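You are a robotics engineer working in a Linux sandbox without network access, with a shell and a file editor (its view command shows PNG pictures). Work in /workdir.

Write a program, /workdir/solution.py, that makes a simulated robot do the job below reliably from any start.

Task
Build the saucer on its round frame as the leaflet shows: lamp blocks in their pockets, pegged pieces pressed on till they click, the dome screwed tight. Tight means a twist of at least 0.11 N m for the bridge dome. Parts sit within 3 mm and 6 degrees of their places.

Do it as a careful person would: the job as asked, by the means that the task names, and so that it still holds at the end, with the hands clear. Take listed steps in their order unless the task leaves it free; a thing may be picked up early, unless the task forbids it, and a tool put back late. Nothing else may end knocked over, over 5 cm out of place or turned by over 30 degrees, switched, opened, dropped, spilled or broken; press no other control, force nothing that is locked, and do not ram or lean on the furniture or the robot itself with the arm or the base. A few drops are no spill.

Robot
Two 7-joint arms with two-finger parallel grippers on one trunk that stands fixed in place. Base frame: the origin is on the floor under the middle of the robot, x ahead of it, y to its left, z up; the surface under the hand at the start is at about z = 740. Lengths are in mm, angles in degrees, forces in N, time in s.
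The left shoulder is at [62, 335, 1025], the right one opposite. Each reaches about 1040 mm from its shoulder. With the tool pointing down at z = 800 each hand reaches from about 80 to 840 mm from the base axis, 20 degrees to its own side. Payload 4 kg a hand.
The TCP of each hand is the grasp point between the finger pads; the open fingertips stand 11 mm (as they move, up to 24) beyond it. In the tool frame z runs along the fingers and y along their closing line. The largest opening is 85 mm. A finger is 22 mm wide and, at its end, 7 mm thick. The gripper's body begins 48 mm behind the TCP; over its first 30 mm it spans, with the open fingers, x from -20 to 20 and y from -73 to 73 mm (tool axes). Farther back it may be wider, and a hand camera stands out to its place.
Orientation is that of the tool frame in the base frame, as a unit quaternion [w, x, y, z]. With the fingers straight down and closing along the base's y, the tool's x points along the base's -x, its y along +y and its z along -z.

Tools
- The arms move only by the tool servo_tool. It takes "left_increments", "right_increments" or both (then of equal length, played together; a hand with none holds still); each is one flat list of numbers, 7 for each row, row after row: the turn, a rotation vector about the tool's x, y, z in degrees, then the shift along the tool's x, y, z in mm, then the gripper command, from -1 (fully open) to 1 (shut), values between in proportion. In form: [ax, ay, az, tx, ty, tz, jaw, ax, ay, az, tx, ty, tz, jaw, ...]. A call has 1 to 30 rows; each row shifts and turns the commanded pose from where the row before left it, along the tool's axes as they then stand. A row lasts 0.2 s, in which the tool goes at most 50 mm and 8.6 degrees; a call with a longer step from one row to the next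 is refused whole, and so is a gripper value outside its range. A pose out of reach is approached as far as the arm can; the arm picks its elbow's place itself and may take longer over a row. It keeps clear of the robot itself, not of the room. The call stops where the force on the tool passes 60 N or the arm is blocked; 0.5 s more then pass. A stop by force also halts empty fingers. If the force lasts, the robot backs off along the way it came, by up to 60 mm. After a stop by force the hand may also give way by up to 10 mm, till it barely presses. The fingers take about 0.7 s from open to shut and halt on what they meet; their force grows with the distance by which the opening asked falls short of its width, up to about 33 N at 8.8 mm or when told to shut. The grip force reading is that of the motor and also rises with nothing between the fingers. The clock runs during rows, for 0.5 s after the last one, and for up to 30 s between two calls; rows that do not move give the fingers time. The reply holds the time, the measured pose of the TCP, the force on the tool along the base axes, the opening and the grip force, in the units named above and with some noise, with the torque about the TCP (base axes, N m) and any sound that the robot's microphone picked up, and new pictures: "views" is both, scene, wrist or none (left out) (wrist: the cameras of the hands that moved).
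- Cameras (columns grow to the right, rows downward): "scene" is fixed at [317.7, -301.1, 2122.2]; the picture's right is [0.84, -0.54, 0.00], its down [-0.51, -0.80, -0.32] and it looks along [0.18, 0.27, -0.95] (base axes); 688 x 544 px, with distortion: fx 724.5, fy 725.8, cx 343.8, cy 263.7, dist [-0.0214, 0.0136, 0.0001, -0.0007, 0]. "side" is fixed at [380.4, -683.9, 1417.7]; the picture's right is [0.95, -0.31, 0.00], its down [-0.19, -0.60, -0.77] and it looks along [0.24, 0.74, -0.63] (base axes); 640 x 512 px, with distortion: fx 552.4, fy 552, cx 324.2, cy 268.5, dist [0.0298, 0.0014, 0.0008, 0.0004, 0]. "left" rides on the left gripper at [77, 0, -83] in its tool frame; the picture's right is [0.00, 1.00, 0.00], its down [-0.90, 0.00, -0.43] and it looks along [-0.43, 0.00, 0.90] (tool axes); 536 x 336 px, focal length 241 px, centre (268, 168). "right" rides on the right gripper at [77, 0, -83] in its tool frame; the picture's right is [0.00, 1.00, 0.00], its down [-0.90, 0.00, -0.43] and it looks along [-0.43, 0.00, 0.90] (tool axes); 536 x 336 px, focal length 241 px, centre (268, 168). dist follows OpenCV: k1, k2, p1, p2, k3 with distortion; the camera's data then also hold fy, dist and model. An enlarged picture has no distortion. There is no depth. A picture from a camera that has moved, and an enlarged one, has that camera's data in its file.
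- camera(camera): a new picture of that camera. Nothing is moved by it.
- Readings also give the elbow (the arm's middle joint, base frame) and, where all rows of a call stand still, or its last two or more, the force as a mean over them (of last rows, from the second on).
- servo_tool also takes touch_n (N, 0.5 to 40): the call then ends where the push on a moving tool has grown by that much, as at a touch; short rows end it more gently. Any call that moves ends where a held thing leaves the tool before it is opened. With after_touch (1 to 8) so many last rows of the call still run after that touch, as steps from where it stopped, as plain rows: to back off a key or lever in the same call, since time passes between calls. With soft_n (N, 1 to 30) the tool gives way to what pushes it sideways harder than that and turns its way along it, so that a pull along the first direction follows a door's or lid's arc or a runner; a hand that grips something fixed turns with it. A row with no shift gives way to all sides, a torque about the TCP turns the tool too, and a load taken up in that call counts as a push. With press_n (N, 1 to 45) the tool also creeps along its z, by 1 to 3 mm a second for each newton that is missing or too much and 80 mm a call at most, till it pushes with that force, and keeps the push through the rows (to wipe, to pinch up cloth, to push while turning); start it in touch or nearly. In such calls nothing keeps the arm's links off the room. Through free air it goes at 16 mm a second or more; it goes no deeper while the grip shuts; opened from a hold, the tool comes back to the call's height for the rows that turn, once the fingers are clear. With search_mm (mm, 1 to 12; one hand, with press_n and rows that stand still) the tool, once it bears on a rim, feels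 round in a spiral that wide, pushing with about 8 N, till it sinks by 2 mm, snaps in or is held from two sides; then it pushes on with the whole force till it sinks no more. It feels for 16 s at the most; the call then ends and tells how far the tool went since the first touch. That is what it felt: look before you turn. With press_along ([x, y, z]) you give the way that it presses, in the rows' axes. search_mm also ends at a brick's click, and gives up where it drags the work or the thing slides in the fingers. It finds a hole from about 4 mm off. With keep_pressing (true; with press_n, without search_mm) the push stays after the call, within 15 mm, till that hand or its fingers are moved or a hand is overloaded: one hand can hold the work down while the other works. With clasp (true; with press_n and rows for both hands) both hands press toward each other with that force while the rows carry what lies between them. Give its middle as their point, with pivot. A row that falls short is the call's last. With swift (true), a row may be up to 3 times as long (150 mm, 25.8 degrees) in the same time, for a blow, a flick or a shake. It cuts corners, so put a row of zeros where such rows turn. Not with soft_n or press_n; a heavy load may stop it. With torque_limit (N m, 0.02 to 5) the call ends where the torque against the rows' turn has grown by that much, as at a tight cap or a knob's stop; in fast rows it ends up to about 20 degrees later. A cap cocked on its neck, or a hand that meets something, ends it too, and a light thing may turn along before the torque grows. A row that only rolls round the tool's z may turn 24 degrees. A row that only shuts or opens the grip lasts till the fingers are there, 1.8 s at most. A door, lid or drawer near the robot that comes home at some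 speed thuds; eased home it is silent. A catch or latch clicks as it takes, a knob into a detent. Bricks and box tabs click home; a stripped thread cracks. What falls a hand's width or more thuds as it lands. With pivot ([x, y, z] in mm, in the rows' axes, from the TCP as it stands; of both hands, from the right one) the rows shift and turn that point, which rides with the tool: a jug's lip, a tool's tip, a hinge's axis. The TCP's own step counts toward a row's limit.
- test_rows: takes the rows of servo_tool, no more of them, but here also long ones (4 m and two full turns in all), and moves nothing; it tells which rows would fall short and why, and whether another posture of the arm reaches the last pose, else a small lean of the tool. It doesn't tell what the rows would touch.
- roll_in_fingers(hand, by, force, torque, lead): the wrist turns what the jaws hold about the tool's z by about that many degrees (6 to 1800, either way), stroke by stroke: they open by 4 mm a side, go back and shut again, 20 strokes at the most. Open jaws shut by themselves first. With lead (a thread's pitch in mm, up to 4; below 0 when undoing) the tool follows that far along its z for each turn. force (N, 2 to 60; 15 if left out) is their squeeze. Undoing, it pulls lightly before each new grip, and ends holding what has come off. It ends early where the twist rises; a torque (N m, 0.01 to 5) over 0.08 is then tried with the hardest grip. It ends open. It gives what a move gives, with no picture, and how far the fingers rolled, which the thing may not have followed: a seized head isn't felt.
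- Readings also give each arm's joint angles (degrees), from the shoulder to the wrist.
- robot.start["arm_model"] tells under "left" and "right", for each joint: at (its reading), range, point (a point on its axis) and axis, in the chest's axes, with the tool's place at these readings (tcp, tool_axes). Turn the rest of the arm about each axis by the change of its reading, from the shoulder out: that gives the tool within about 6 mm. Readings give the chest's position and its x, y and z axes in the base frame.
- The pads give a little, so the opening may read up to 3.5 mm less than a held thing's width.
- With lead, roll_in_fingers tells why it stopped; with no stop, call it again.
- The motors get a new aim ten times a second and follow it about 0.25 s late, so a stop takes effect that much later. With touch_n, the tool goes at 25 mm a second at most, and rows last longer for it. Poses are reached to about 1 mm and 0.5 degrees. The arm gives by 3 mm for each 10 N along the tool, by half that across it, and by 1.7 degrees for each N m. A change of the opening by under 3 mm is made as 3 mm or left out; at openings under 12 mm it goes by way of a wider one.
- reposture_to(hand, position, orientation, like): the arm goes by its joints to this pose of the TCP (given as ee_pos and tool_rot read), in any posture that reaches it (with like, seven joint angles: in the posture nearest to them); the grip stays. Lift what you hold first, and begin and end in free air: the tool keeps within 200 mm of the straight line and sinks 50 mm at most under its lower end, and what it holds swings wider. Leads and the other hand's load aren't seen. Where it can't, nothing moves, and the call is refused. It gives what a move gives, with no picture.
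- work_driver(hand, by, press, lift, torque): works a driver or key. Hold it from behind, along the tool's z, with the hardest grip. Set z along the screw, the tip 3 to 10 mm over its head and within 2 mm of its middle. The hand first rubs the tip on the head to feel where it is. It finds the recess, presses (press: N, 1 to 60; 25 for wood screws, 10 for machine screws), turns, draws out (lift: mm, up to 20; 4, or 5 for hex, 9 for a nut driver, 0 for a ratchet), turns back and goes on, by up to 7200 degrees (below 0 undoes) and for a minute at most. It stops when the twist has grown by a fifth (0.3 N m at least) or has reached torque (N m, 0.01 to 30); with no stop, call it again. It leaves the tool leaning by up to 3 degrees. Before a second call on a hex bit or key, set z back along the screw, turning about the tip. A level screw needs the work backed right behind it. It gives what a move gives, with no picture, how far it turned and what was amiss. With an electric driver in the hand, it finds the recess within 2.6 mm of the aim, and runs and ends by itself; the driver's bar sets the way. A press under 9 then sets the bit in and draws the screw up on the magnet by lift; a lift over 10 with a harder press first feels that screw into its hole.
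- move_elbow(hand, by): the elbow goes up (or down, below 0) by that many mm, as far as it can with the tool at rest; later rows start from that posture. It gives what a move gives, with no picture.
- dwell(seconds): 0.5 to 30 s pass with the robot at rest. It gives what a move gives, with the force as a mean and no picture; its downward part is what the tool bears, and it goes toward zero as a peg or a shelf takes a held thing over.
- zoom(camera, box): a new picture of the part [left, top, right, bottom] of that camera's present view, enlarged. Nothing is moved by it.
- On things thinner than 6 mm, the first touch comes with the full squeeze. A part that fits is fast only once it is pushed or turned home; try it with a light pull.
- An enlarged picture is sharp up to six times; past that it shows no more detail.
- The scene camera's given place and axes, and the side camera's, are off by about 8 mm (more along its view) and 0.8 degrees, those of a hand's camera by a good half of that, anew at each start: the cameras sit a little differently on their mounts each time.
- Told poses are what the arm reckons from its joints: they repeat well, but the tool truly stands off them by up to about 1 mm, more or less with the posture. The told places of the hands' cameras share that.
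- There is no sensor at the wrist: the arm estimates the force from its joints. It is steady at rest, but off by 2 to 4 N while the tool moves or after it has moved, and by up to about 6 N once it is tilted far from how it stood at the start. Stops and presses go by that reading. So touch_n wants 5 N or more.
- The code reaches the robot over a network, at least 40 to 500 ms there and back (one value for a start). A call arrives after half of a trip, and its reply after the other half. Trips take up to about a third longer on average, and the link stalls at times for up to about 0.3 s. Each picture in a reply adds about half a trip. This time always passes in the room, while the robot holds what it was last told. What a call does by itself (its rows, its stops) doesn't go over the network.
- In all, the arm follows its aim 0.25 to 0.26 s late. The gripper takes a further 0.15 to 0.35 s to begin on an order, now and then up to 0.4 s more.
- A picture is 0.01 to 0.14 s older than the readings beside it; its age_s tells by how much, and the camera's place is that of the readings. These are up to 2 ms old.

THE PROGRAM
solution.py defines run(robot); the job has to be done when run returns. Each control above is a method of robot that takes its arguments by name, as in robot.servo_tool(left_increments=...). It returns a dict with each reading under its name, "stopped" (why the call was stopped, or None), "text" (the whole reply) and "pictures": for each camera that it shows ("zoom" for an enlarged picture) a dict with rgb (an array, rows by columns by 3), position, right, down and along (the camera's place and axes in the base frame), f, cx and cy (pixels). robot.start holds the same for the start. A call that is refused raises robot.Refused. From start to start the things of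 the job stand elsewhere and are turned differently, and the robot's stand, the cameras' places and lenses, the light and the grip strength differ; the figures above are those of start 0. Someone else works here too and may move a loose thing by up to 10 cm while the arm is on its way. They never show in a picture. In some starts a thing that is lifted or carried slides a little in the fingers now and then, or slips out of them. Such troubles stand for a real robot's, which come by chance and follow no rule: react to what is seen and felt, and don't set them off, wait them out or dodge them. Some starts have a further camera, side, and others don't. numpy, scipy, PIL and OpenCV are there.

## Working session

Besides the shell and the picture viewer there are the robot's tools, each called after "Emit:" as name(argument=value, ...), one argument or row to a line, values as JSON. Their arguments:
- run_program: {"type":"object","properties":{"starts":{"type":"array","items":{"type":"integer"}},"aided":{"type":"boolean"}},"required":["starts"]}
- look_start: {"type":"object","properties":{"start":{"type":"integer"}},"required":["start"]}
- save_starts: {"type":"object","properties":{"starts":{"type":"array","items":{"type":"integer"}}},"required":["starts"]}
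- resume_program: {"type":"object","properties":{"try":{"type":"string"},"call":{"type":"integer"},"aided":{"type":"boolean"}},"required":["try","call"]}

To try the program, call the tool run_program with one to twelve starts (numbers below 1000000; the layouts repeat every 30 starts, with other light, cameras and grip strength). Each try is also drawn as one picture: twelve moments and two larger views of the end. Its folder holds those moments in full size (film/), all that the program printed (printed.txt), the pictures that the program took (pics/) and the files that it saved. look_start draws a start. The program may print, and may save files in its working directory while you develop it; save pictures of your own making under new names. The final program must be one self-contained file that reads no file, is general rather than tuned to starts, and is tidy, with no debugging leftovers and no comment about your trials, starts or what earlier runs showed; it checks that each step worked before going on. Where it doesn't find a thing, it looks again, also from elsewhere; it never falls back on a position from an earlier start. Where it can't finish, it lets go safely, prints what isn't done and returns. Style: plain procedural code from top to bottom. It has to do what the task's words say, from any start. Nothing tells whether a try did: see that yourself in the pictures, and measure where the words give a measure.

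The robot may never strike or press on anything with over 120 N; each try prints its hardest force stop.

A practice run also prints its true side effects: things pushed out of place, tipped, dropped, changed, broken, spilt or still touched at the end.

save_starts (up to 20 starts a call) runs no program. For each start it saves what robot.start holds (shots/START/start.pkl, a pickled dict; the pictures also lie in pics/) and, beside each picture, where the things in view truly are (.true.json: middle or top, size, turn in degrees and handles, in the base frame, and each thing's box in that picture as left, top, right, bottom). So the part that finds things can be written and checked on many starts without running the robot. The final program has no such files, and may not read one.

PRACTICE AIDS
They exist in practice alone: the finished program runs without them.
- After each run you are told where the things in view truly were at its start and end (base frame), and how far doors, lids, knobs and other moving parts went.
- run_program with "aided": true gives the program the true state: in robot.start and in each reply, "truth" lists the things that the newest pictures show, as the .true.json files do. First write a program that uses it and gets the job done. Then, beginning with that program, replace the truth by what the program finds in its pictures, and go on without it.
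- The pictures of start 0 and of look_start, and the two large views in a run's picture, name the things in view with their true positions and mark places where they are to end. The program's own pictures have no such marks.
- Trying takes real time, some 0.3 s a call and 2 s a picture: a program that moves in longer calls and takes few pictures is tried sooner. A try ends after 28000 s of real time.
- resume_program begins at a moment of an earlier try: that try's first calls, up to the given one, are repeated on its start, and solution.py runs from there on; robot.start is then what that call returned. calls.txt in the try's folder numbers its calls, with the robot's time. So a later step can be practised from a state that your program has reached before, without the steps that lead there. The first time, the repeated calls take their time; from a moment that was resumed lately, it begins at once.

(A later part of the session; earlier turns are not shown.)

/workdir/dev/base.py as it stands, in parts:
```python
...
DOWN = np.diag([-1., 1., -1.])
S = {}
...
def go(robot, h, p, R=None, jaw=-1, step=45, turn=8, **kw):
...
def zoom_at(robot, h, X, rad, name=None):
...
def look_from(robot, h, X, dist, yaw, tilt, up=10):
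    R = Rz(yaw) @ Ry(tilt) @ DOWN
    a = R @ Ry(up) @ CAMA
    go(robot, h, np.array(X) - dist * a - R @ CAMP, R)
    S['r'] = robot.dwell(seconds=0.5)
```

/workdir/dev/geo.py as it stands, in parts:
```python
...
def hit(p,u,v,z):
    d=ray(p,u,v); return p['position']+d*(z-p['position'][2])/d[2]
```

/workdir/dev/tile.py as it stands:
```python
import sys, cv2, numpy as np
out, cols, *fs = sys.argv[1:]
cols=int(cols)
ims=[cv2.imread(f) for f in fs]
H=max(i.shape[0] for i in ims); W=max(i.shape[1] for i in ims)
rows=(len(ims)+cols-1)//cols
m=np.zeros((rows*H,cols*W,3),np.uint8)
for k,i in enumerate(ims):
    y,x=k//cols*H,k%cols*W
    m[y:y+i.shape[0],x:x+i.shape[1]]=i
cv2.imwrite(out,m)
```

View /workdir/v/a.png

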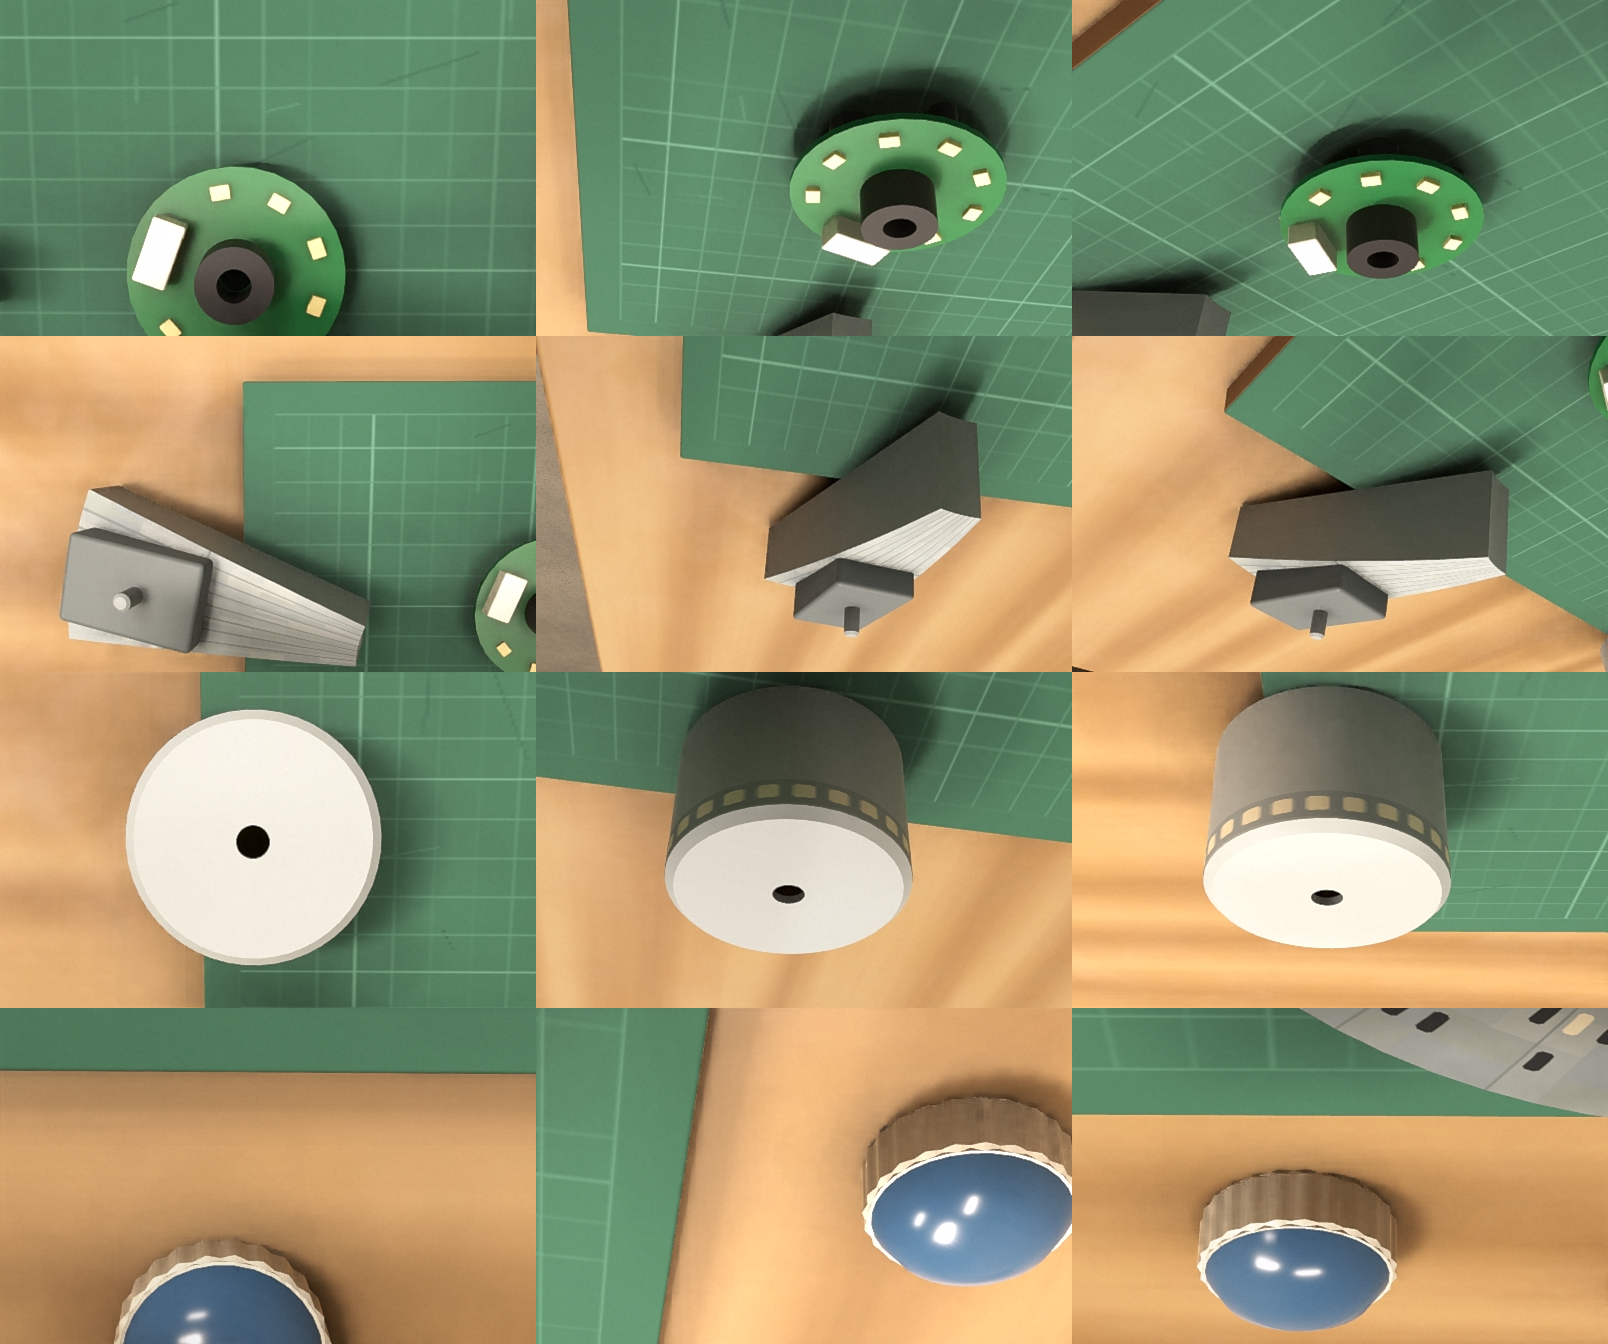

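View /workdir/v/b.png

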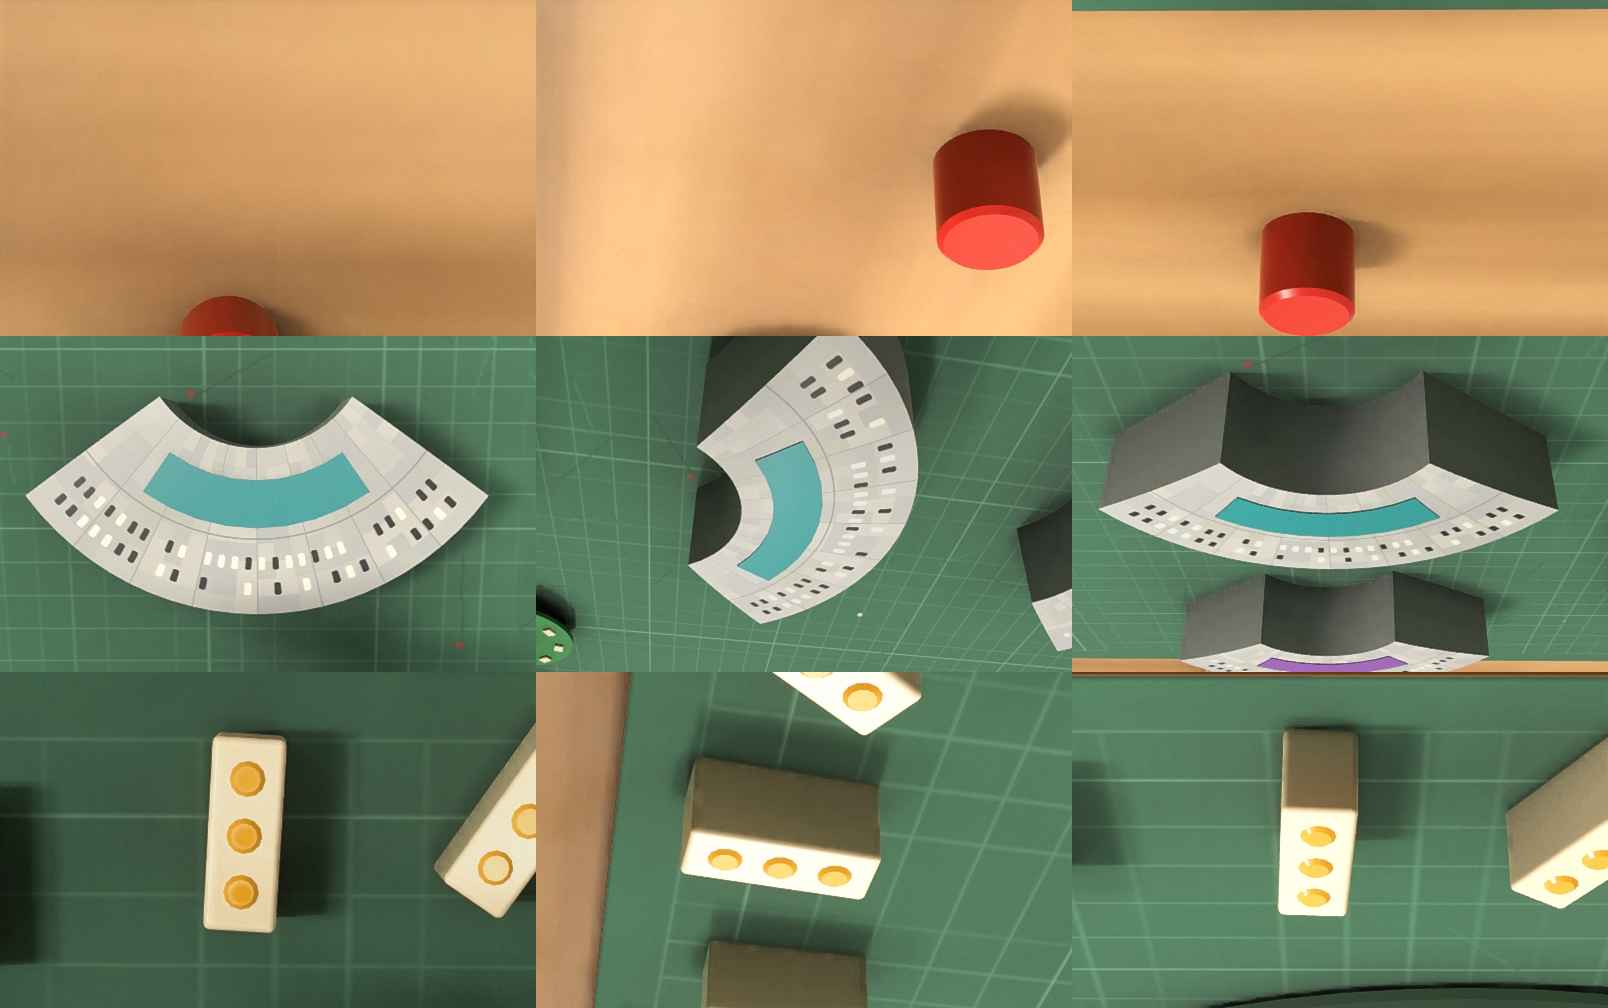

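```bash
cd /workdir; cat > dev/ba.py <<'EOF'
import numpy as np, cv2, pickle
from scipy.optimize import least_squares
from scipy.spatial.transform import Rotation as Rot
from scipy import ndimage as ndi
views=[pickle.load(open(f'runs/005_start7/frame{i}.pkl','rb')) for i in range(5)]+[pickle.load(open('runs/004_start7/frame.pkl','rb'))]
def cam(p,m):
    R=np.stack([p['right'],p['down'],p['along']],1); u,_,vt=np.linalg.svd(R); R=u@vt
    return p['position']+R@m[:3], R@Rot.from_rotvec(m[3:6],degrees=True).as_matrix()
def proj(p,m,X):
    c,R=cam(p,m); d=(X-c)@R
    return np.stack([p['cx']+p['f']*d[...,0]/d[...,2]-.5,p['cy']+p['f']*d[...,1]/d[...,2]-.5],-1)
def hit(p,m,u,v,z):
    c,R=cam(p,m); d=R@np.array([(u+.5-p['cx'])/p['f'],(v+.5-p['cy'])/p['f'],1]); return c+d*(z-c[2])/d[2]
def edges(img,uv,n,L):
    s=np.arange(-L-1,L+1.01,.5)
    g=uv[:,None]+n[:,None]*s[None,:,None]
    v=cv2.remap(img,g[...,0].astype('f4'),g[...,1].astype('f4'),cv2.INTER_CUBIC,borderMode=cv2.BORDER_REPLICATE)
    d=np.linalg.norm(v[:,2:]-v[:,:-2],axis=2); s=s[1:-1]
    k=np.argmax(d[:,1:-1],1)+1; i=np.arange(len(k))
    a,b,c=d[i,k-1],d[i,k],d[i,k+1]
    off=s[k]+.5*np.clip(.5*(a-c)/np.minimum(a-2*b+c,-1e-6),-1,1)
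    ok=(uv>3).all(1)&(uv<np.array(img.shape[1::-1])-4).all(1)
    return off,b*ok
def circ(c,r,n=32,a0=0,a1=360):
    a=np.radians(np.linspace(a0,a1,n,endpoint=False)); return np.c_[c[0]+r*np.cos(a),c[1]+r*np.sin(a),np.full(n,c[2])]
for p in views: p['img']=cv2.GaussianBlur(p['rgb'].astype('f4'),(0,0),.8)
if __name__=='__main__':
    pix=dict(green=(349,202),blue=(691,202),yellow=(845,482),red=(707,728),black=(338,726),orange=(198,480),white=(468,313),purple=(713,541),teal=(372,620))
    m=np.zeros(6)
    X=np.array([hit(views[0],m,*pix[k],755) for k in pix])
    # coarse centroids
    obs=[]
    for vi,p in enumerate(views):
        for j,k in enumerate(pix):
            if k in('red','black'): continue
            col=views[0]['img'][pix[k][1],pix[k][0]]
            u=proj(p,m,X[j])
            if not(30<u[0]<p['rgb'].shape[1]-30 and 30<u[1]<p['rgb'].shape[0]-30): continue
            if k=='white': continue
            ch=p['img']/p['img'].sum(2,keepdims=True).clip(1); mk=np.linalg.norm(ch-col/col.sum(),axis=2)<.05
            lab,n=ndi.label(ndi.binary_opening(mk,iterations=2)); best=None
            for l in range(1,n+1):
                yy,xx=np.nonzero(lab==l)
                if 300<len(yy)<3500:
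                    c=np.array([xx.mean(),yy.mean()])
                    if np.linalg.norm(c-u)<70: obs.append((vi,j,c))
    def res(x): 
        XX=np.c_[x[7:].reshape(-1,2),np.full(9,x[6])]
        return np.r_[np.concatenate([proj(views[v],x[:6],XX[j])-c for v,j,c in obs]),(XX[:,:2]-X[:,:2]).ravel()*1e-3]
    r=least_squares(res,np.r_[m,755,X[:,:2].ravel()],loss='soft_l1'); x=r.x
    print(len(obs),np.round(x[:7],2),np.median(abs(r.fun)))
    XX=np.c_[x[7:].reshape(-1,2),np.full(9,x[6])]
    for j,k in enumerate(pix):
        if k in('red','black','white'): XX[j]=hit(views[0],x[:6],*pix[k],x[6])
    x=np.r_[x[:7],XX[:,:2].ravel(),5.,np.zeros(6*len(views))]
    def model(x): return np.concatenate([circ([*x[7+2*j:9+2*j],x[6]],x[25]) for j in range(9)])
    def mv(x,i): return x[:6]+x[26+6*i:32+6*i]
    for L in (7,4,2,2):
        M=[]
        for i,p in enumerate(views):
            P=model(x); uv=proj(p,mv(x,i),P); t=np.roll(uv.reshape(9,-1,2),1,1)-np.roll(uv.reshape(9,-1,2),-1,1); t=t.reshape(-1,2); n=t[:,::-1]*[1,-1]; n/=np.linalg.norm(n,axis=1)[:,None]
            off,st=edges(p['img'],uv,n,L); M.append((uv+n*off[:,None],n,st>10))
        def res(x):
            P=model(x)
            return np.concatenate([(((proj(p,mv(x,i),P)-M[i][0])*M[i][1]).sum(1))[M[i][2]] for i,p in enumerate(views)]+[(x[26:].reshape(-1,6)*[2,2,2,10,10,10]).ravel()*.3])
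        r=least_squares(res,x,loss='cauchy',f_scale=.4); x=r.x
        print(np.round(x[:7],2),x[25],np.median(abs(r.fun)))
    print(np.round(x[26:].reshape(-1,6),2))
    print(np.round(x[7:25].reshape(-1,2),2))
    pickle.dump((x[:6],[mv(x,i) for i in range(len(views))],x[6],dict(zip(pix,x[7:25].reshape(-1,2)))),open('dev/ba7.pkl','wb'))
EOF
python3 dev/ba.py
```

```text
36 [ 3.6400e+00 -1.0100e+00  6.4700e+00 -4.0000e-01 -2.6000e-01 -1.8000e-01
  7.5267e+02] 0.3267225581512889
[ 4.0200e+00 -6.2000e-01  6.6500e+00 -3.7000e-01 -3.2000e-01 -2.1000e-01
  7.5289e+02] 5.190220899409304 0.188100752611148
[ 4.0600e+00 -6.0000e-01  6.9100e+00 -3.6000e-01 -3.3000e-01 -1.7000e-01
  7.5311e+02] 5.181226335251636 0.16221105663369845
[ 4.0000e+00 -5.8000e-01  6.7000e+00 -3.6000e-01 -3.0000e-01 -2.3000e-01
  7.5308e+02] 5.184590057966978 0.14863233896680975
[ 4.0400e+00 -6.0000e-01  6.7900e+00 -3.6000e-01 -3.1000e-01 -2.1000e-01
  7.5307e+02] 5.183064340878347 0.1439534999426776
[[ 0.09 -0.17 -0.07  0.02 -0.01 -0.01]
 [ 0.03  0.08 -0.05 -0.03 -0.04 -0.02]
 [-0.14 -0.07  0.06 -0.02  0.02  0.01]
 [-0.17  0.22  0.    0.08  0.03  0.01]
 [ 0.09 -0.06  0.08 -0.03  0.02 -0.01]
 [ 0.08  0.01 -0.03 -0.   -0.01  0.02]]
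[[ 497.53  -78.56]
 [ 497.68   -2.25]
 [ 561.06   40.41]
 [ 631.72   11.61]
 [ 631.53  -92.89]
 [ 560.71 -121.35]
 [ 520.98  -52.53]
 [ 576.38    8.83]
 [ 598.56  -80.9 ]]
```

```bash
cd /workdir; cat > dev/fitlib.py <<'EOF'
import sys; sys.path.insert(0,'dev')
from ba import *
def tri(obs):
    A=np.zeros((3,3)); b=np.zeros(3)
    for p,m,(u,v) in obs:
        c,R=cam(p,m); d=R@np.array([(u+.5-p['cx'])/p['f'],(v+.5-p['cy'])/p['f'],1]); d/=np.linalg.norm(d)
        M=np.eye(3)-np.outer(d,d); A+=M; b+=M@c
    return np.linalg.solve(A,b)
def C(c,r,n=24,a0=0,a1=360):
    a=np.radians(a0+(a1-a0)*(np.arange(n)+.5)/n); P=np.c_[c[0]+r*np.cos(a),c[1]+r*np.sin(a),np.full(n,c[2])]
    return np.c_[P,-np.sin(a),np.cos(a),0*a]
def Ln(a,b,n=10):
    a,b=np.array(a,float),np.array(b,float); s=((np.arange(n)+1)/(n+1))[:,None]
    return np.c_[a+s*(b-a),np.tile((b-a)/np.linalg.norm(b-a),(n,1))]
def pol(r,a,z=0): return np.array([r*np.cos(np.radians(a)),r*np.sin(np.radians(a)),z])
def place(E,t,rv):
    R=Rot.from_rotvec(rv,degrees=True).as_matrix(); return np.c_[E[:,:3]@R.T+t,E[:,3:]@R.T]
def fit(model,par,vs,ms,free=None,Ls=(6,4,2,1.5),thr=8,draw=None,scale=1):
    keys=[k for k in par if free is None or k in free]
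    x=np.array([par[k] for k in keys],float)
    def E(x,i): 
        q=dict(par); q.update(zip(keys,x)); return model(q,cam(vs[i],ms[i])[0])
    for L in Ls:
        M=[]
        for i,p in enumerate(vs):
            e=E(x,i); uv=proj(p,ms[i],e[:,:3]); t=proj(p,ms[i],e[:,:3]+.01*e[:,3:])-uv; n=t[:,::-1]*[1,-1]; n/=np.linalg.norm(n,axis=1)[:,None]
            off,st=edges(p['img'],uv,n,L); M.append((uv+n*off[:,None],n,(st>thr)&(abs(off)<L-.3)))
        x0=x.copy()
        f=lambda x:np.concatenate([(((proj(p,ms[i],E(x,i)[:,:3])-M[i][0])*M[i][1]).sum(1))[M[i][2]] for i,p in enumerate(vs)]+[(x-x0)*.05])
        r=least_squares(f,x,loss='cauchy',f_scale=max(.3,L/5)); x=r.x
    out=dict(par); out.update(zip(keys,x))
    print('med',np.round(np.median(abs(r.fun)),2),len(r.fun),{k:float(np.round(out[k],2)) for k in keys})
    if draw:
        ims=[]
        for i,p in enumerate(vs):
            im=cv2.resize(p['rgb'][:,:,::-1],None,fx=scale,fy=scale).copy()
            for u,v in proj(p,ms[i],E(x,i)[:,:3]): cv2.circle(im,(int(((u+.5)*scale-.5)*16),int(((v+.5)*scale-.5)*16)),14,(255,0,255),-1,cv2.LINE_AA,4)
            ims.append(im)
        h=max(i.shape[0] for i in ims)
        cv2.imwrite(draw,np.hstack([np.pad(i,((0,h-i.shape[0]),(0,0),(0,0))) for i in ims]))
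    return out
m7,ms7,zf,dots=pickle.load(open('dev/ba7.pkl','rb'))
def load(f):
    p=pickle.load(open(f,'rb'))[0]; p['img']=cv2.GaussianBlur(p['rgb'].astype('f4'),(0,0),.8); return p
EOF
cat > dev/f1.py <<'EOF'
from fitlib import *
T=lambda a,b: tri([(views[0],ms7[0],a),(views[4],ms7[4],b)])
np.set_printoptions(precision=2,suppress=True)
print('pegtop',T((409,97),(379,151)),T((574,85),(568,137)),T((148,367),(127,403)))
print('post',T((517,579),(512,640)), 'bpeg',T((465,542),(461,536)),T((577,542),(569,536)))
print('rib corner',T((506,182),(493,219)),'pocket corner',T((357,76),(316,116)))
vs=views[:5]; ms=ms7[:5]
def rings(q,c): return np.concatenate([C([q['x'],q['y'],q['z']],q[k],90) for k in('r0','r1','r2','r3','r4')])
c=hit(views[0],ms7[0],521,512,757); print(c)
rr=[np.linalg.norm(hit(views[0],ms7[0],u,v,757)-c) for u,v in((395,510),(255,490),(218,490),(73,420),(43,420))]; print(rr)
q=fit(rings,dict(x=c[0],y=c[1],z=757,**{f'r{i}':rr[i] for i in range(5)}),vs,ms,Ls=(5,3,2,1.5))
c=np.array([q['x'],q['y'],0])
for k,d in dots.items(): v=d-c[:2]; print(k,np.hypot(*v),np.degrees(np.arctan2(v[1],v[0])))
boss=[(412,98),(574,88),(232,215),(838,251),(157,362),(880,340),(166,572),(875,589),(222,678),(824,683),(387,801),(663,801),(523,799),(522,701),(426,667),(656,641),(326,469),(718,470),(396,349),(625,336)]
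for u,v in boss:
    b=hit(views[0],ms7[0],u,v,q['z'])
    f=lambda q,c: C([q['x'],q['y'],q['z']],q['r'],32)
    import io,contextlib
    with contextlib.redirect_stdout(io.StringIO()):
        o=fit(f,dict(x=b[0],y=b[1],z=q['z'],r=5),vs,ms,free=['x','y','r'],Ls=(4,2,1.5))
        o2=fit(f,dict(o,z=763,r=1.5),vs,ms,Ls=(3,2,1.5))
    v=np.array([o['x'],o['y']])-c[:2]; v2=np.array([o2['x'],o2['y']])-c[:2]
    print(np.array([np.hypot(*v),np.degrees(np.arctan2(v[1],v[0])),o['r']]),np.array([np.hypot(*v2),np.degrees(np.arctan2(v2[1],v2[0])),o2['r'],o2['z']]))
EOF
PYTHONPATH=dev python3 dev/f1.py
```

```text
Traceback (most recent call last):
  File "/workdir/dev/f1.py", line 1, in <module>
    from fitlib import *
  File "/workdir/dev/fitlib.py", line 2, in <module>
    from ba import *
  File "/workdir/dev/ba.py", line 1, in <module>
    import numpy as np, cv2, pickle
ModuleNotFoundError: No module named 'cv2'
```

```bash
cd /workdir; echo $PYTHONPATH; python3 dev/f1.py
```

```text
pegtop [478.34 -62.71 763.63] [476.27 -28.85 763.38] [ 531.63 -125.92  763.25]
post [569.03 -40.47 801.39] bpeg [574.12 -54.42 761.16] [573.94 -26.46 761.56]
rib corner [493.75 -43.12 757.34] pocket corner [474.17 -73.88 759.08]
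[567.6  -40.54 757.  ]
[np.float64(31.636504476621237), np.float64(66.4372793609918), np.float64(75.64523865322406), np.float64(110.4286578970269), np.float64(117.55660948841339)]
med 0.13 1990 {'x': 569.37, 'y': -40.5, 'z': 757.78, 'r0': 31.91, 'r1': 66.73, 'r2': 75.82, 'r3': 110.59, 'r4': 117.71}
green 81.29748443086517 -152.08851209899555
blue 81.26292294390088 151.9184055716407
yellow 81.33746634703344 95.86771234782108
red 81.26483962375957 39.89098287946519
black 81.28692921469069 -40.12138953914404
orange 81.31072601114144 -96.11440693864805
white 49.86469139711255 -166.0417797500488
purple 49.830855592747525 81.91783048369558
teal 49.84053621286608 -54.15224435258511
[  93.76 -166.08    5.16] [  93.77 -166.09    1.21  763.85]
[ 93.75 172.91   5.17] [ 93.88 173.15   1.55 764.11]
[  93.76 -137.09    5.17] [  93.79 -137.09    1.21  763.79]
[ 93.75 130.89   5.17] [ 93.74 130.91   1.2  763.87]
[  93.77 -113.59    5.17] [  93.79 -113.58    1.21  763.71]
[ 93.75 116.89   5.18] [ 93.49 116.84   1.78 762.75]
[ 93.76 -81.1    5.18] [ 93.79 -81.09   1.2  763.73]
[93.77 78.38  5.17] [ 93.48  78.3    1.77 762.97]
[ 93.76 -61.11   5.17] [ 93.76 -61.12   1.19 763.8 ]
[93.76 60.89  5.16] [ 93.59  60.89   1.8  762.86]
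[ 93.73 -25.11   5.17] [ 93.65 -25.19   1.84 762.86]
[93.74 25.9   5.16] [ 93.75  25.85   1.81 762.65]
[82.76 -0.1   5.18] [ 82.77  -0.22   1.82 762.67]
[51.85 -0.13  5.18] [ 53.01   0.08   1.5  761.55]
[ 49.86 -32.11   5.17] [ 49.85 -32.13   1.18 763.83]
[49.87 45.88  5.17] [ 49.99  45.35   1.48 763.37]
[  49.89 -104.1     5.17] [  49.88 -104.07    1.2   763.72]
[ 49.87 103.89   5.16] [ 49.48 103.57   1.6  762.98]
[  49.87 -144.09    5.17] [  49.87 -144.08    1.2   763.78]
[ 49.87 150.9    5.16] [ 49.85 150.9    1.2  763.71]
```

```bash
cd /workdir; cat > dev/f2.py <<'EOF'
from fitlib import *
vs=views[:5]; ms=ms7[:5]
c=np.array([569.37,-40.5,750.])
W=lambda E: place(E,c,[0,0,-.1])
def rect(r,w,l,z): 
    p=[[r-w,-l,z],[r+w,-l,z],[r+w,l,z],[r-w,l,z]]
    return np.concatenate([Ln(p[i],p[(i+1)%4],8) for i in range(4)])
def pockets(q,cc):
    return W(np.concatenate([place(np.r_[rect(q['r'],q['w'],q['l'],q['z']),rect(q['r'],q['w2'],q['l2'],q['z'])],[0,0,0],[0,0,a]) for a in(40,96,152,-152,-96,-40)]))
q=fit(pockets,dict(r=94,w=5.2,l=12.7,w2=6.7,l2=14.2,z=9),vs,ms,Ls=(3,2,1.5,1.5),draw='v/a.png')
def ribs(q,cc):
    return W(np.concatenate([place(Ln([a,s*q['w'],q['z']],[b,s*q['w'],q['z']],8),[0,0,0],[0,0,an]) for an in(12,68,124,180,-12,-68,-124) for s in(1,-1) for a,b in((33,66),(77,110))]))
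fit(ribs,dict(w=2.5,z=8),vs,ms,Ls=(3,2,1.5,1.5))
fit(lambda q,cc:W(np.concatenate([C([q['x'],s*q['y'],q['z']],q['r']) for s in(1,-1)])),dict(x=4.7,y=14,z=11.7,r=1.2),vs,ms,Ls=(2,1.5,1.5))
def post(q,cc):
    a=np.degrees(np.arctan2(*(cc-c)[1::-1]))
    return W(np.concatenate([Ln(pol(q['r'],a+s,12),pol(q['r'],a+s,40)) for s in(90,-90)]))
fit(post,dict(r=2.8),vs,ms,Ls=(3,2,1.5))
fit(lambda q,cc:W(C([0,0,q['z']],q['r'])),dict(z=51.5,r=2.5),vs,ms,Ls=(3,2,1.5))
a=views[4]['rgb'][470:680,420:620,::-1]; b=views[4]['rgb'][80:280,170:430,::-1]
cv2.imwrite('v/a.png',np.hstack([cv2.resize(a[:200],None,fx=3,fy=3,interpolation=cv2.INTER_CUBIC),cv2.resize(b,None,fx=3,fy=3,interpolation=cv2.INTER_CUBIC)]))
EOF
python3 dev/f2.py
cat > dev/f3.py <<'EOF'
from fitlib import *
np.set_printoptions(precision=2,suppress=True)
d='runs/006_start7/'
V=lambda n:[load(d+f'{n}{i}.pkl') for i in range(3)]
M=[m7]*3
def T(v,*px,dy=0): return tri([(v[i],m7,(p[0]-536*i,p[1]-dy)) for i,p in enumerate(px) if p is not None])
v=V('teal')
for px in [((160,397),(697,447),(1220,463)),((352,397),(689,565),(1430,463)),((26,495),None,(1099,509)),((488,495),(761,624),(1558,509)),((170,452),(755,461),(1237,498)),((143,490),(803,441),(1215,516)),((343,452),(737,566),(1422,498)),((370,491),(769,580),(1440,516))]: print('teal',T(v,*px,dy=336))
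print('foot',hit(v[2],m7,1231-1072,372-336,750),hit(v[2],m7,1423-1072,372-336,750))
v=V('wedge')
for n,px in dict(peg=((122,603),(852,633),(1317,636)),tipA=((363,627),(942,509),(1489,558)),tipB=((356,666),(980,518),(1505,575)),rearA=((90,490),(765,578),(1230,557)),tipAfoot=((369,602),(940,411),(1492,470)),rearAfoot=((122,486),(769,527),(1244,506)),box1=((71,534),(794,615),(1251,603)),box2=((205,566),(858,595),(1338,600)),box3=((191,652),(913,598),(1386,617))).items(): print(n,T(v,*px,dy=336))
v=V('board')
for n,px in dict(hub=((234,286),(899,228),(1383,259)),conn=((159,255),(855,249),(1313,258)),led=((279,203),(834,160),(1371,179)),led2=((220,192),(813,196),(1320,197))).items(): print(n,T(v,*px))
v=V('tower'); print('tower',T(v,(253,842),(789,894),(1327,897),dy=672))
v=V('lamp'); print('lamp',T(v,(247,779),(725,858),(1318,836),dy=672),T(v,(240,892),(834,876),(1314,897),dy=672))
v=V('beacon'); print('beacon',T(v,None,(990,241),(1307,315)))
v=V('dome'); print('dome',hit(v[2],m7,1297-1072,1272-1008,751))
EOF
python3 dev/f3.py
```

```text
med 0.11 1606 {'r': 94.31, 'w': 5.3, 'l': 13.31, 'w2': 6.39, 'l2': 14.42, 'z': 7.62}
med 0.27 1091 {'w': 2.65, 'z': 7.19}
med 0.44 151 {'x': 5.09, 'y': 14.02, 'z': 11.04, 'r': 1.37}
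med 0.2 89 {'r': 2.79}
med 0.28 101 {'z': 51.42, 'r': 2.95}
teal [ 514.16 -275.59  759.53]
teal [ 508.91 -236.85  793.92]
teal [ 535.45 -313.91  773.8 ]
teal [ 522.03 -212.64  810.95]
teal [ 529.08 -274.13  760.74]
teal [ 542.18 -280.51  752.9 ]
teal [ 520.43 -237.67  793.38]
teal [ 527.23 -233.05  796.83]
foot [ 511.68 -279.04  750.  ] [ 511.76 -232.72  750.  ]
peg [ 435.94 -490.43  787.06]
tipA [ 442.95 -427.24  785.97]
tipB [ 453.39 -429.13  786.01]
rearA [ 408.9  -504.56  760.64]
tipAfoot [ 443.55 -421.61  758.25]
rearAfoot [ 409.17 -499.43  741.79]
box1 [ 419.95 -506.87  773.28]
box2 [ 428.87 -469.29  785.7 ]
box3 [ 450.99 -473.48  782.17]
hub [ 446.17 -366.29  769.06]
conn [ 440.55 -381.66  765.02]
led [ 430.76 -357.33  760.53]
led2 [ 428.55 -369.38  760.74]
tower [ 609.58 -446.2   786.64]
lamp [391.57 -64.14 762.17] [405.45 -64.97 762.28]
beacon [ 758.56 -245.56  752.34]
dome [ 735.95 -309.54  751.  ]
```

View /workdir/v/a.png

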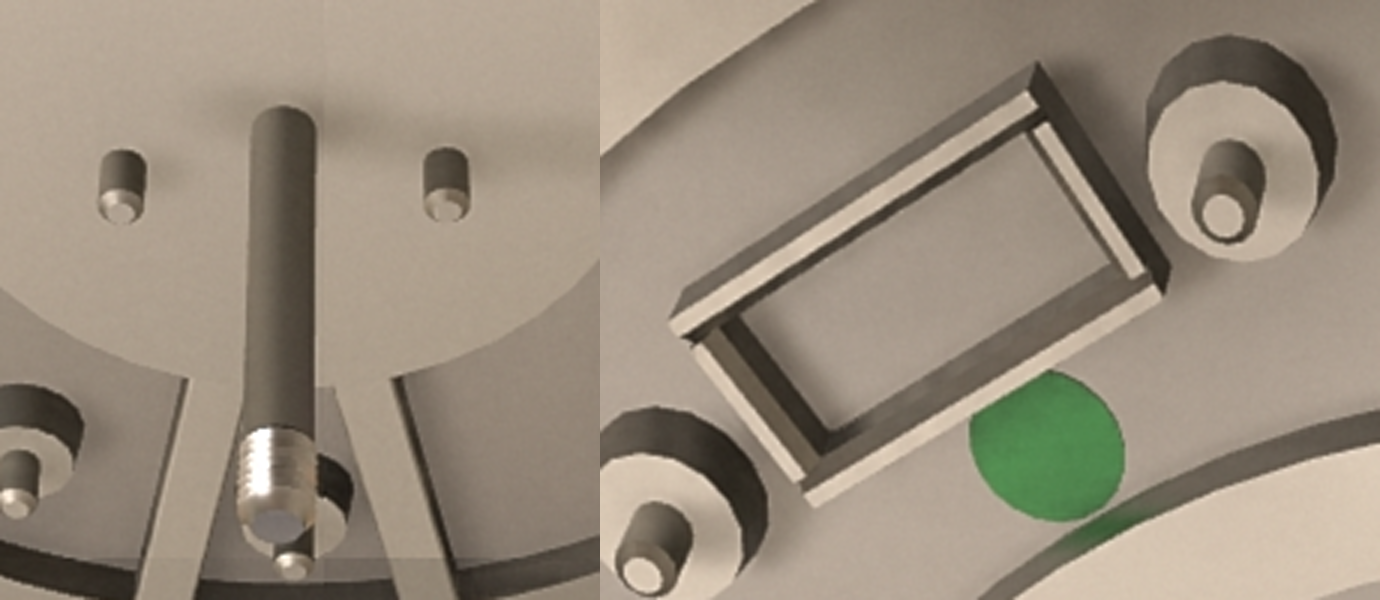

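```bash
cd /workdir; cat dev/base.py > solution.py; cat >> solution.py <<'EOF'
def st(robot, h, rows, **kw):
    S['r'] = r = robot.servo_tool(**{h + '_increments': [float(v) for x in rows for v in x]}, **kw)
    return r
def run(robot):
    S['r'] = robot.start
    go(robot, 'left', [450, 450, 1050], DOWN)
    r = robot.test_rows(right_increments=[0,0,0,0,0,100,-1, 0,0,-170,0,0,0,-1, 0,0,170,-500,0,0,-1, 0,0,0,500,0,0,-1])
    print({k: v for k, v in r.items() if k != 'pictures'})
    r = robot.test_rows(right_increments=[0,0,0,0,0,100,-1])
    print({k: v for k, v in r.items() if k != 'pictures'})
    T = np.array([560, -100, 860.])
    go(robot, 'right', T, DOWN)
    for i in range(3):
        r = st(robot, 'right', [[0,0,0,0,0,0,-1]]); print('zero', r['time'], r['right_ee_pos'], r['right_tool_rot'])
    for i in range(3):
        go(robot, 'right', T, DOWN)
    for i in range(4):
        r = st(robot, 'right', [[0,0,0,0,0.3,0,-1]]); print('y.3', r['time'], r['right_ee_pos'], r['right_tool_rot'])
    for i in range(4):
        r = st(robot, 'right', [[0,0,0,0,0,2.5,-1]]*2); print('z5', r['time'], r['right_ee_pos'], r['right_tool_rot'], r['right_ft_force'])
    for i in range(3):
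        r = st(robot, 'right', [[0,0,0,0,0,-10,-1]]*2+[[0,0,0,0,0,0,-1]]*3); print('z-20', r['time'], r['right_ee_pos'], r['right_tool_rot'], r['right_ft_force'])
    r = st(robot, 'right', [[0,0,-8,45,0,0,-1]]+[[0,0,0,0,0,0,-1]]*3); print('turn', r['time'], r['right_ee_pos'], r['right_tool_rot'])
    for j in (-0.5, 0, 0.3, 0.5, 0.6, 0.7, 0.8, 1):
        r = st(robot, 'right', [[0,0,0,0,0,0,j]], views='wrist'); print('jaw', j, r['time'], r['right_finger_gap'], r['right_grip_force'])
    go(robot, 'right', [500, -300, 950], DOWN)
    for i, (yaw, tilt) in enumerate([(0, 15), (60, -30), (0, -35)]):
        look_from(robot, 'right', [538, 174, 760], 190, yaw, tilt, 5)
        robot.dwell(seconds=0.5)
        zoom_at(robot, 'right', [538, 174, 760], 45, 'red' + str(i))
EOF
```

```text
(no output)
```

Emit:
run_program(
  starts=[7],
)

```text
start 7: the program ran to its end; ended at 51 s after 43 calls; force stops 0; side effects: none; picture: runs/007_start7/film.png
truly, at the start (base frame, mm): window lamp block middle [369.0, 65.0, 746.0], turned -104.0 degrees; window lamp block middle [399.0, -64.0, 756.0], turned -3.0 degrees; window lamp block middle [397.0, -29.0, 756.0], turned 146.0 degrees; window lamp block middle [366.0, 11.0, 746.0], turned -70.0 degrees; window lamp block middle [406.0, -103.0, 756.0], turned 0.0 degrees; window lamp block middle [392.0, -137.0, 756.0], turned -27.0 degrees; bridge tower middle [610.0, -446.0, 768.0], turned 175.0 degrees; red hatch deck panel middle [538.0, 174.0, 757.0], turned -126.0 degrees; yellow hatch deck panel middle [405.0, 359.0, 757.0], turned -127.0 degrees; blue hatch deck panel middle [733.0, 300.0, 753.0], turned 6.0 degrees; green hatch deck panel middle [536.0, 318.0, 757.0], turned 64.0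 degrees; orange hatch deck panel middle [688.0, 144.0, 757.0], turned 74.0 degrees; black hatch deck panel middle [440.0, 170.0, 757.0], turned -53.0 degrees; purple band hull piece middle [637.0, -255.0, 764.0], turned -155.0 degrees; white band hull piece middle [417.0, -249.0, 764.0], turned -55.0 degrees; teal band hull piece middle [537.0, -255.0, 764.0], turned -22.0 degrees
truly, at the end (base frame, mm): window lamp block middle [369.0, 65.0, 746.0], turned -104.0 degrees; window lamp block middle [399.0, -64.0, 756.0], turned -3.0 degrees; window lamp block middle [397.0, -29.0, 756.0], turned 146.0 degrees; window lamp block middle [366.0, 11.0, 746.0], turned -70.0 degrees; window lamp block middle [406.0, -103.0, 756.0], turned 0.0 degrees; window lamp block middle [392.0, -137.0, 756.0], turned -27.0 degrees; bridge tower middle [610.0, -446.0, 768.0], turned 175.0 degrees; red hatch deck panel middle [538.0, 174.0, 757.0], turned -126.0 degrees; yellow hatch deck panel middle [405.0, 359.0, 757.0], turned -127.0 degrees; blue hatch deck panel middle [733.0, 300.0, 753.0], turned 6.0 degrees; green hatch deck panel middle [536.0, 318.0, 757.0], turned 64.0 degrees; orange hatch deck panel middle [688.0, 144.0, 757.0], turned 74.0 degrees; black hatch deck panel middle [440.0, 170.0, 757.0], turned -53.0 degrees; purple band hull piece middle [637.0, -255.0, 764.0], turned -155.0 degrees; white band hull piece middle [417.0, -249.0, 764.0], turned -55.0 degrees; teal band hull piece middle [537.0, -255.0, 764.0], turned -22.0 degrees
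, 22.0, 80.4, 175.2]
{'stopped': None, 'text': 'right hand would fall short: row 2, 3, 4 (row 2: joint 6, 7 at its end (1 is at the shoulder); short by 1.0 mm and 107.0 degrees; another posture of the arm reaches the last pose)', 'right hand would fall short': 'row 2, 3, 4 (row 2: joint 6, 7 at its end (1 is at the shoulder); short by 1.0 mm and 107.0 degrees; another posture of the arm reaches the last pose)'}
{'stopped': None, 'text': 'every row is in reach', 'every row is in reach': ''}
go right [ 560. -100.  860.] err [ 0.1 -1.2  1.1] [0. 0. 0.] None [1.2, 50.9, -45.9, 78.4, 37.5, 66.3, 128.6]
zero 6.5 [560.0, -100.1, 859.8] [0.0, 0.0, 1.0, 0.0]
zero 7.3 [560.0, -100.2, 859.9] [0.0, 0.0, 1.0, 0.0]
zero 8.1 [560.0, -100.2, 859.9] [0.0, 0.0, 1.0, 0.0]
go right [ 560. -100.  860.] err [ 0.  -0.2 -0.1] [0. 0. 0.] None [1.4, 51.0, -45.8, 78.4, 37.5, 66.2, 128.5]
go right [ 560. -100.  860.] err [ 0.  -0.2 -0.1] [0. 0. 0.] None [1.4, 51.0, -45.8, 78.4, 37.5, 66.2, 128.5]
go right [ 560. -100.  860.] err [-0.1  1.   0.1] [0. 0. 0.] None [1.5, 51.0, -45.8, 78.3, 37.5, 66.3, 128.4]
y.3 11.2 [559.9, -99.1, 859.9] [0.0, 0.0, 1.0, 0.0]
y.3 12.0 [559.9, -99.1, 860.0] [0.0, 0.0, 1.0, 0.0]
y.3 12.7 [559.9, -98.0, 860.6] [0.0, 0.0, 1.0, 0.0]
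y.3 13.5 [559.8, -98.1, 860.4] [0.0, 0.0, 1.0, 0.0]
z5 14.5 [559.8, -97.8, 855.6] [-0.001, 0.0, 1.0, 0.0] [0.4, -0.8, -0.4]
z5 15.5 [559.9, -98.4, 850.3] [0.0, 0.0, 1.0, 0.0] [0.9, -0.9, 0.2]
z5 16.5 [560.0, -98.2, 845.6] [0.0, 0.0, 1.0, 0.0] [0.9, -2.7, 1.5]
z5 17.4 [560.1, -98.1, 840.8] [0.0, 0.0, 1.0, 0.0] [-0.5, -1.1, 1.3]
z-20 19.0 [559.9, -97.9, 860.8] [0.0, 0.0, 1.0, 0.0] [-1.1, -0.4, -0.4]
z-20 20.6 [559.5, -98.2, 880.7] [0.0, 0.0, 1.0, 0.0] [-1.2, 0.9, 2.1]
z-20 22.2 [560.3, -97.9, 900.9] [0.0, 0.0, 1.0, 0.0] [-0.4, -0.3, 0.0]
turn 23.6 [515.4, -98.1, 900.1] [-0.002, -0.071, 0.997, 0.0]
jaw -0.5 24.7 64.4 0.1
jaw 0 26.1 42.0 0.1
jaw 0.3 27.4 30.1 0.0
jaw 0.5 28.4 21.3 0.0
jaw 0.6 29.6 17.1 0.0
jaw 0.7 30.6 13.3 0.0
jaw 0.8 31.6 8.4 0.2
jaw 1 32.7 0.0 28.4
go right [ 500 -300  950] err [0.2 0.8 0.2] [-0.11 -0.46 -0.34] None [-30.9, 33.6, -54.8, 94.7, 29.7, 67.0, 148.5]
go right [572.7 174.  849. ] err [-12.3 -60.9  12.9] [ 0.24 -1.9   0.08] None [37.2, 79.0, -41.3, 2.5, 32.2, 109.1, 139.2]
go right [518.8 140.7 847.5] err [ 0.4 -1.3 -0.5] [-0.03  0.02 -0.13] None [15.4, 52.0, -45.7, 90.8, 59.1, 27.9, 152.3]
go right [492.1 174.  843.8] err [-0.7 -1.1 -0.5] [ 0.18 -0.17  0.18] None [65.1, 49.5, 3.7, 80.3, 44.6, 41.9, 85.1]
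```

```bash
cd /workdir; d=$(ls -d runs/* | tail -1); head -c 2600 $d/printed.txt; ls $d/pics; python3 dev/tile.py v/a.png 3 $d/red?.png $(ls $d/pics/0[1-9]*_right.png | sed -n '2p;5p;8p')
```

```text
go left [ 450  450 1050] err [ 0.1 -1.   0.4] [ 0.11 -0.11  0.  ] None [-58.8, 24.7, -62.0, 88.1, 22.0, 80.4, 175.2]
{'stopped': None, 'text': 'right hand would fall short: row 2, 3, 4 (row 2: joint 6, 7 at its end (1 is at the shoulder); short by 1.0 mm and 107.0 degrees; another posture of the arm reaches the last pose)', 'right hand would fall short': 'row 2, 3, 4 (row 2: joint 6, 7 at its end (1 is at the shoulder); short by 1.0 mm and 107.0 degrees; another posture of the arm reaches the last pose)'}
{'stopped': None, 'text': 'every row is in reach', 'every row is in reach': ''}
go right [ 560. -100.  860.] err [ 0.1 -1.2  1.1] [0. 0. 0.] None [1.2, 50.9, -45.9, 78.4, 37.5, 66.3, 128.6]
zero 6.5 [560.0, -100.1, 859.8] [0.0, 0.0, 1.0, 0.0]
zero 7.3 [560.0, -100.2, 859.9] [0.0, 0.0, 1.0, 0.0]
zero 8.1 [560.0, -100.2, 859.9] [0.0, 0.0, 1.0, 0.0]
go right [ 560. -100.  860.] err [ 0.  -0.2 -0.1] [0. 0. 0.] None [1.4, 51.0, -45.8, 78.4, 37.5, 66.2, 128.5]
go right [ 560. -100.  860.] err [ 0.  -0.2 -0.1] [0. 0. 0.] None [1.4, 51.0, -45.8, 78.4, 37.5, 66.2, 128.5]
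go right [ 560. -100.  860.] err [-0.1  1.   0.1] [0. 0. 0.] None [1.5, 51.0, -45.8, 78.3, 37.5, 66.3, 128.4]
y.3 11.2 [559.9, -99.1, 859.9] [0.0, 0.0, 1.0, 0.0]
y.3 12.0 [559.9, -99.1, 860.0] [0.0, 0.0, 1.0, 0.0]
y.3 12.7 [559.9, -98.0, 860.6] [0.0, 0.0, 1.0, 0.0]
y.3 13.5 [559.8, -98.1, 860.4] [0.0, 0.0, 1.0, 0.0]
z5 14.5 [559.8, -97.8, 855.6] [-0.001, 0.0, 1.0, 0.0] [0.4, -0.8, -0.4]
z5 15.5 [559.9, -98.4, 850.3] [0.0, 0.0, 1.0, 0.0] [0.9, -0.9, 0.2]
z5 16.5 [560.0, -98.2, 845.6] [0.0, 0.0, 1.0, 0.0] [0.9, -2.7, 1.5]
z5 17.4 [560.1, -98.1, 840.8] [0.0, 0.0, 1.0, 0.0] [-0.5, -1.1, 1.3]
z-20 19.0 [559.9, -97.9, 860.8] [0.0, 0.0, 1.0, 0.0] [-1.1, -0.4, -0.4]
z-20 20.6 [559.5, -98.2, 880.7] [0.0, 0.0, 1.0, 0.0] [-1.2, 0.9, 2.1]
z-20 22.2 [560.3, -97.9, 900.9] [0.0, 0.0, 1.0, 0.0] [-0.4, -0.3, 0.0]
turn 23.6 [515.4, -98.1, 900.1] [-0.002, -0.071, 0.997, 0.0]
jaw -0.5 24.7 64.4 0.1
jaw 0 26.1 42.0 0.1
jaw 0.3 27.4 30.1 0.0
jaw 0.5 28.4 21.3 0.0
jaw 0.6 29.6 17.1 0.0
jaw 0.7 30.6 13.3 0.0
jaw 0.8 31.6 8.4 0.2
jaw 1 32.7 0.0 28.4
go right [ 500 -300  950] err [0.2 0.8 0.2] [-0.11 -0.46 -0.34] None [-30.9, 33.6, -54.8, 94.7, 29.7, 67.0, 148.5]
go right [572.7 174.  849. ] err [-12.3 -60.9  12.9] [ 0.24 -1.9   0.08] None [37.2, 79.0, -41.3, 2.5, 32.2, 109.1, 139.2]
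go right [518.8 140.7 847.5] err [ 0.4 -1.3 -0.5] [-0.03  0.02 -0.13] None [15.4, 52.0, -45.7, 90.8, 59.1, 27.9, 152.3]
go right [492.1 174.  843.8] err [-0.7 -1.1 -0.5] [ 0.18 -0.17  0.18] None [65.1, 49.5, 3.7, 80.3, 44.6, 41.9, 85.1]
000_left.json
000_left.png
000_right.json
000_right.png
000_scene.json
000_scene.png
000_side.json
000_side.png
027_right.json
027_right.png
028_right.json
028_right.png
029_right.json
029_right.png
030_right.json
030_right.png
031_right.json
031_right.png
033_right.json
033_right.png
034_right.json
034_right.png
035_right.json
035_right.png
042_zoom.json
042_zoom.png
047_zoom.json
047_zoom.png
052_zoom.json
052_zoom.png
```

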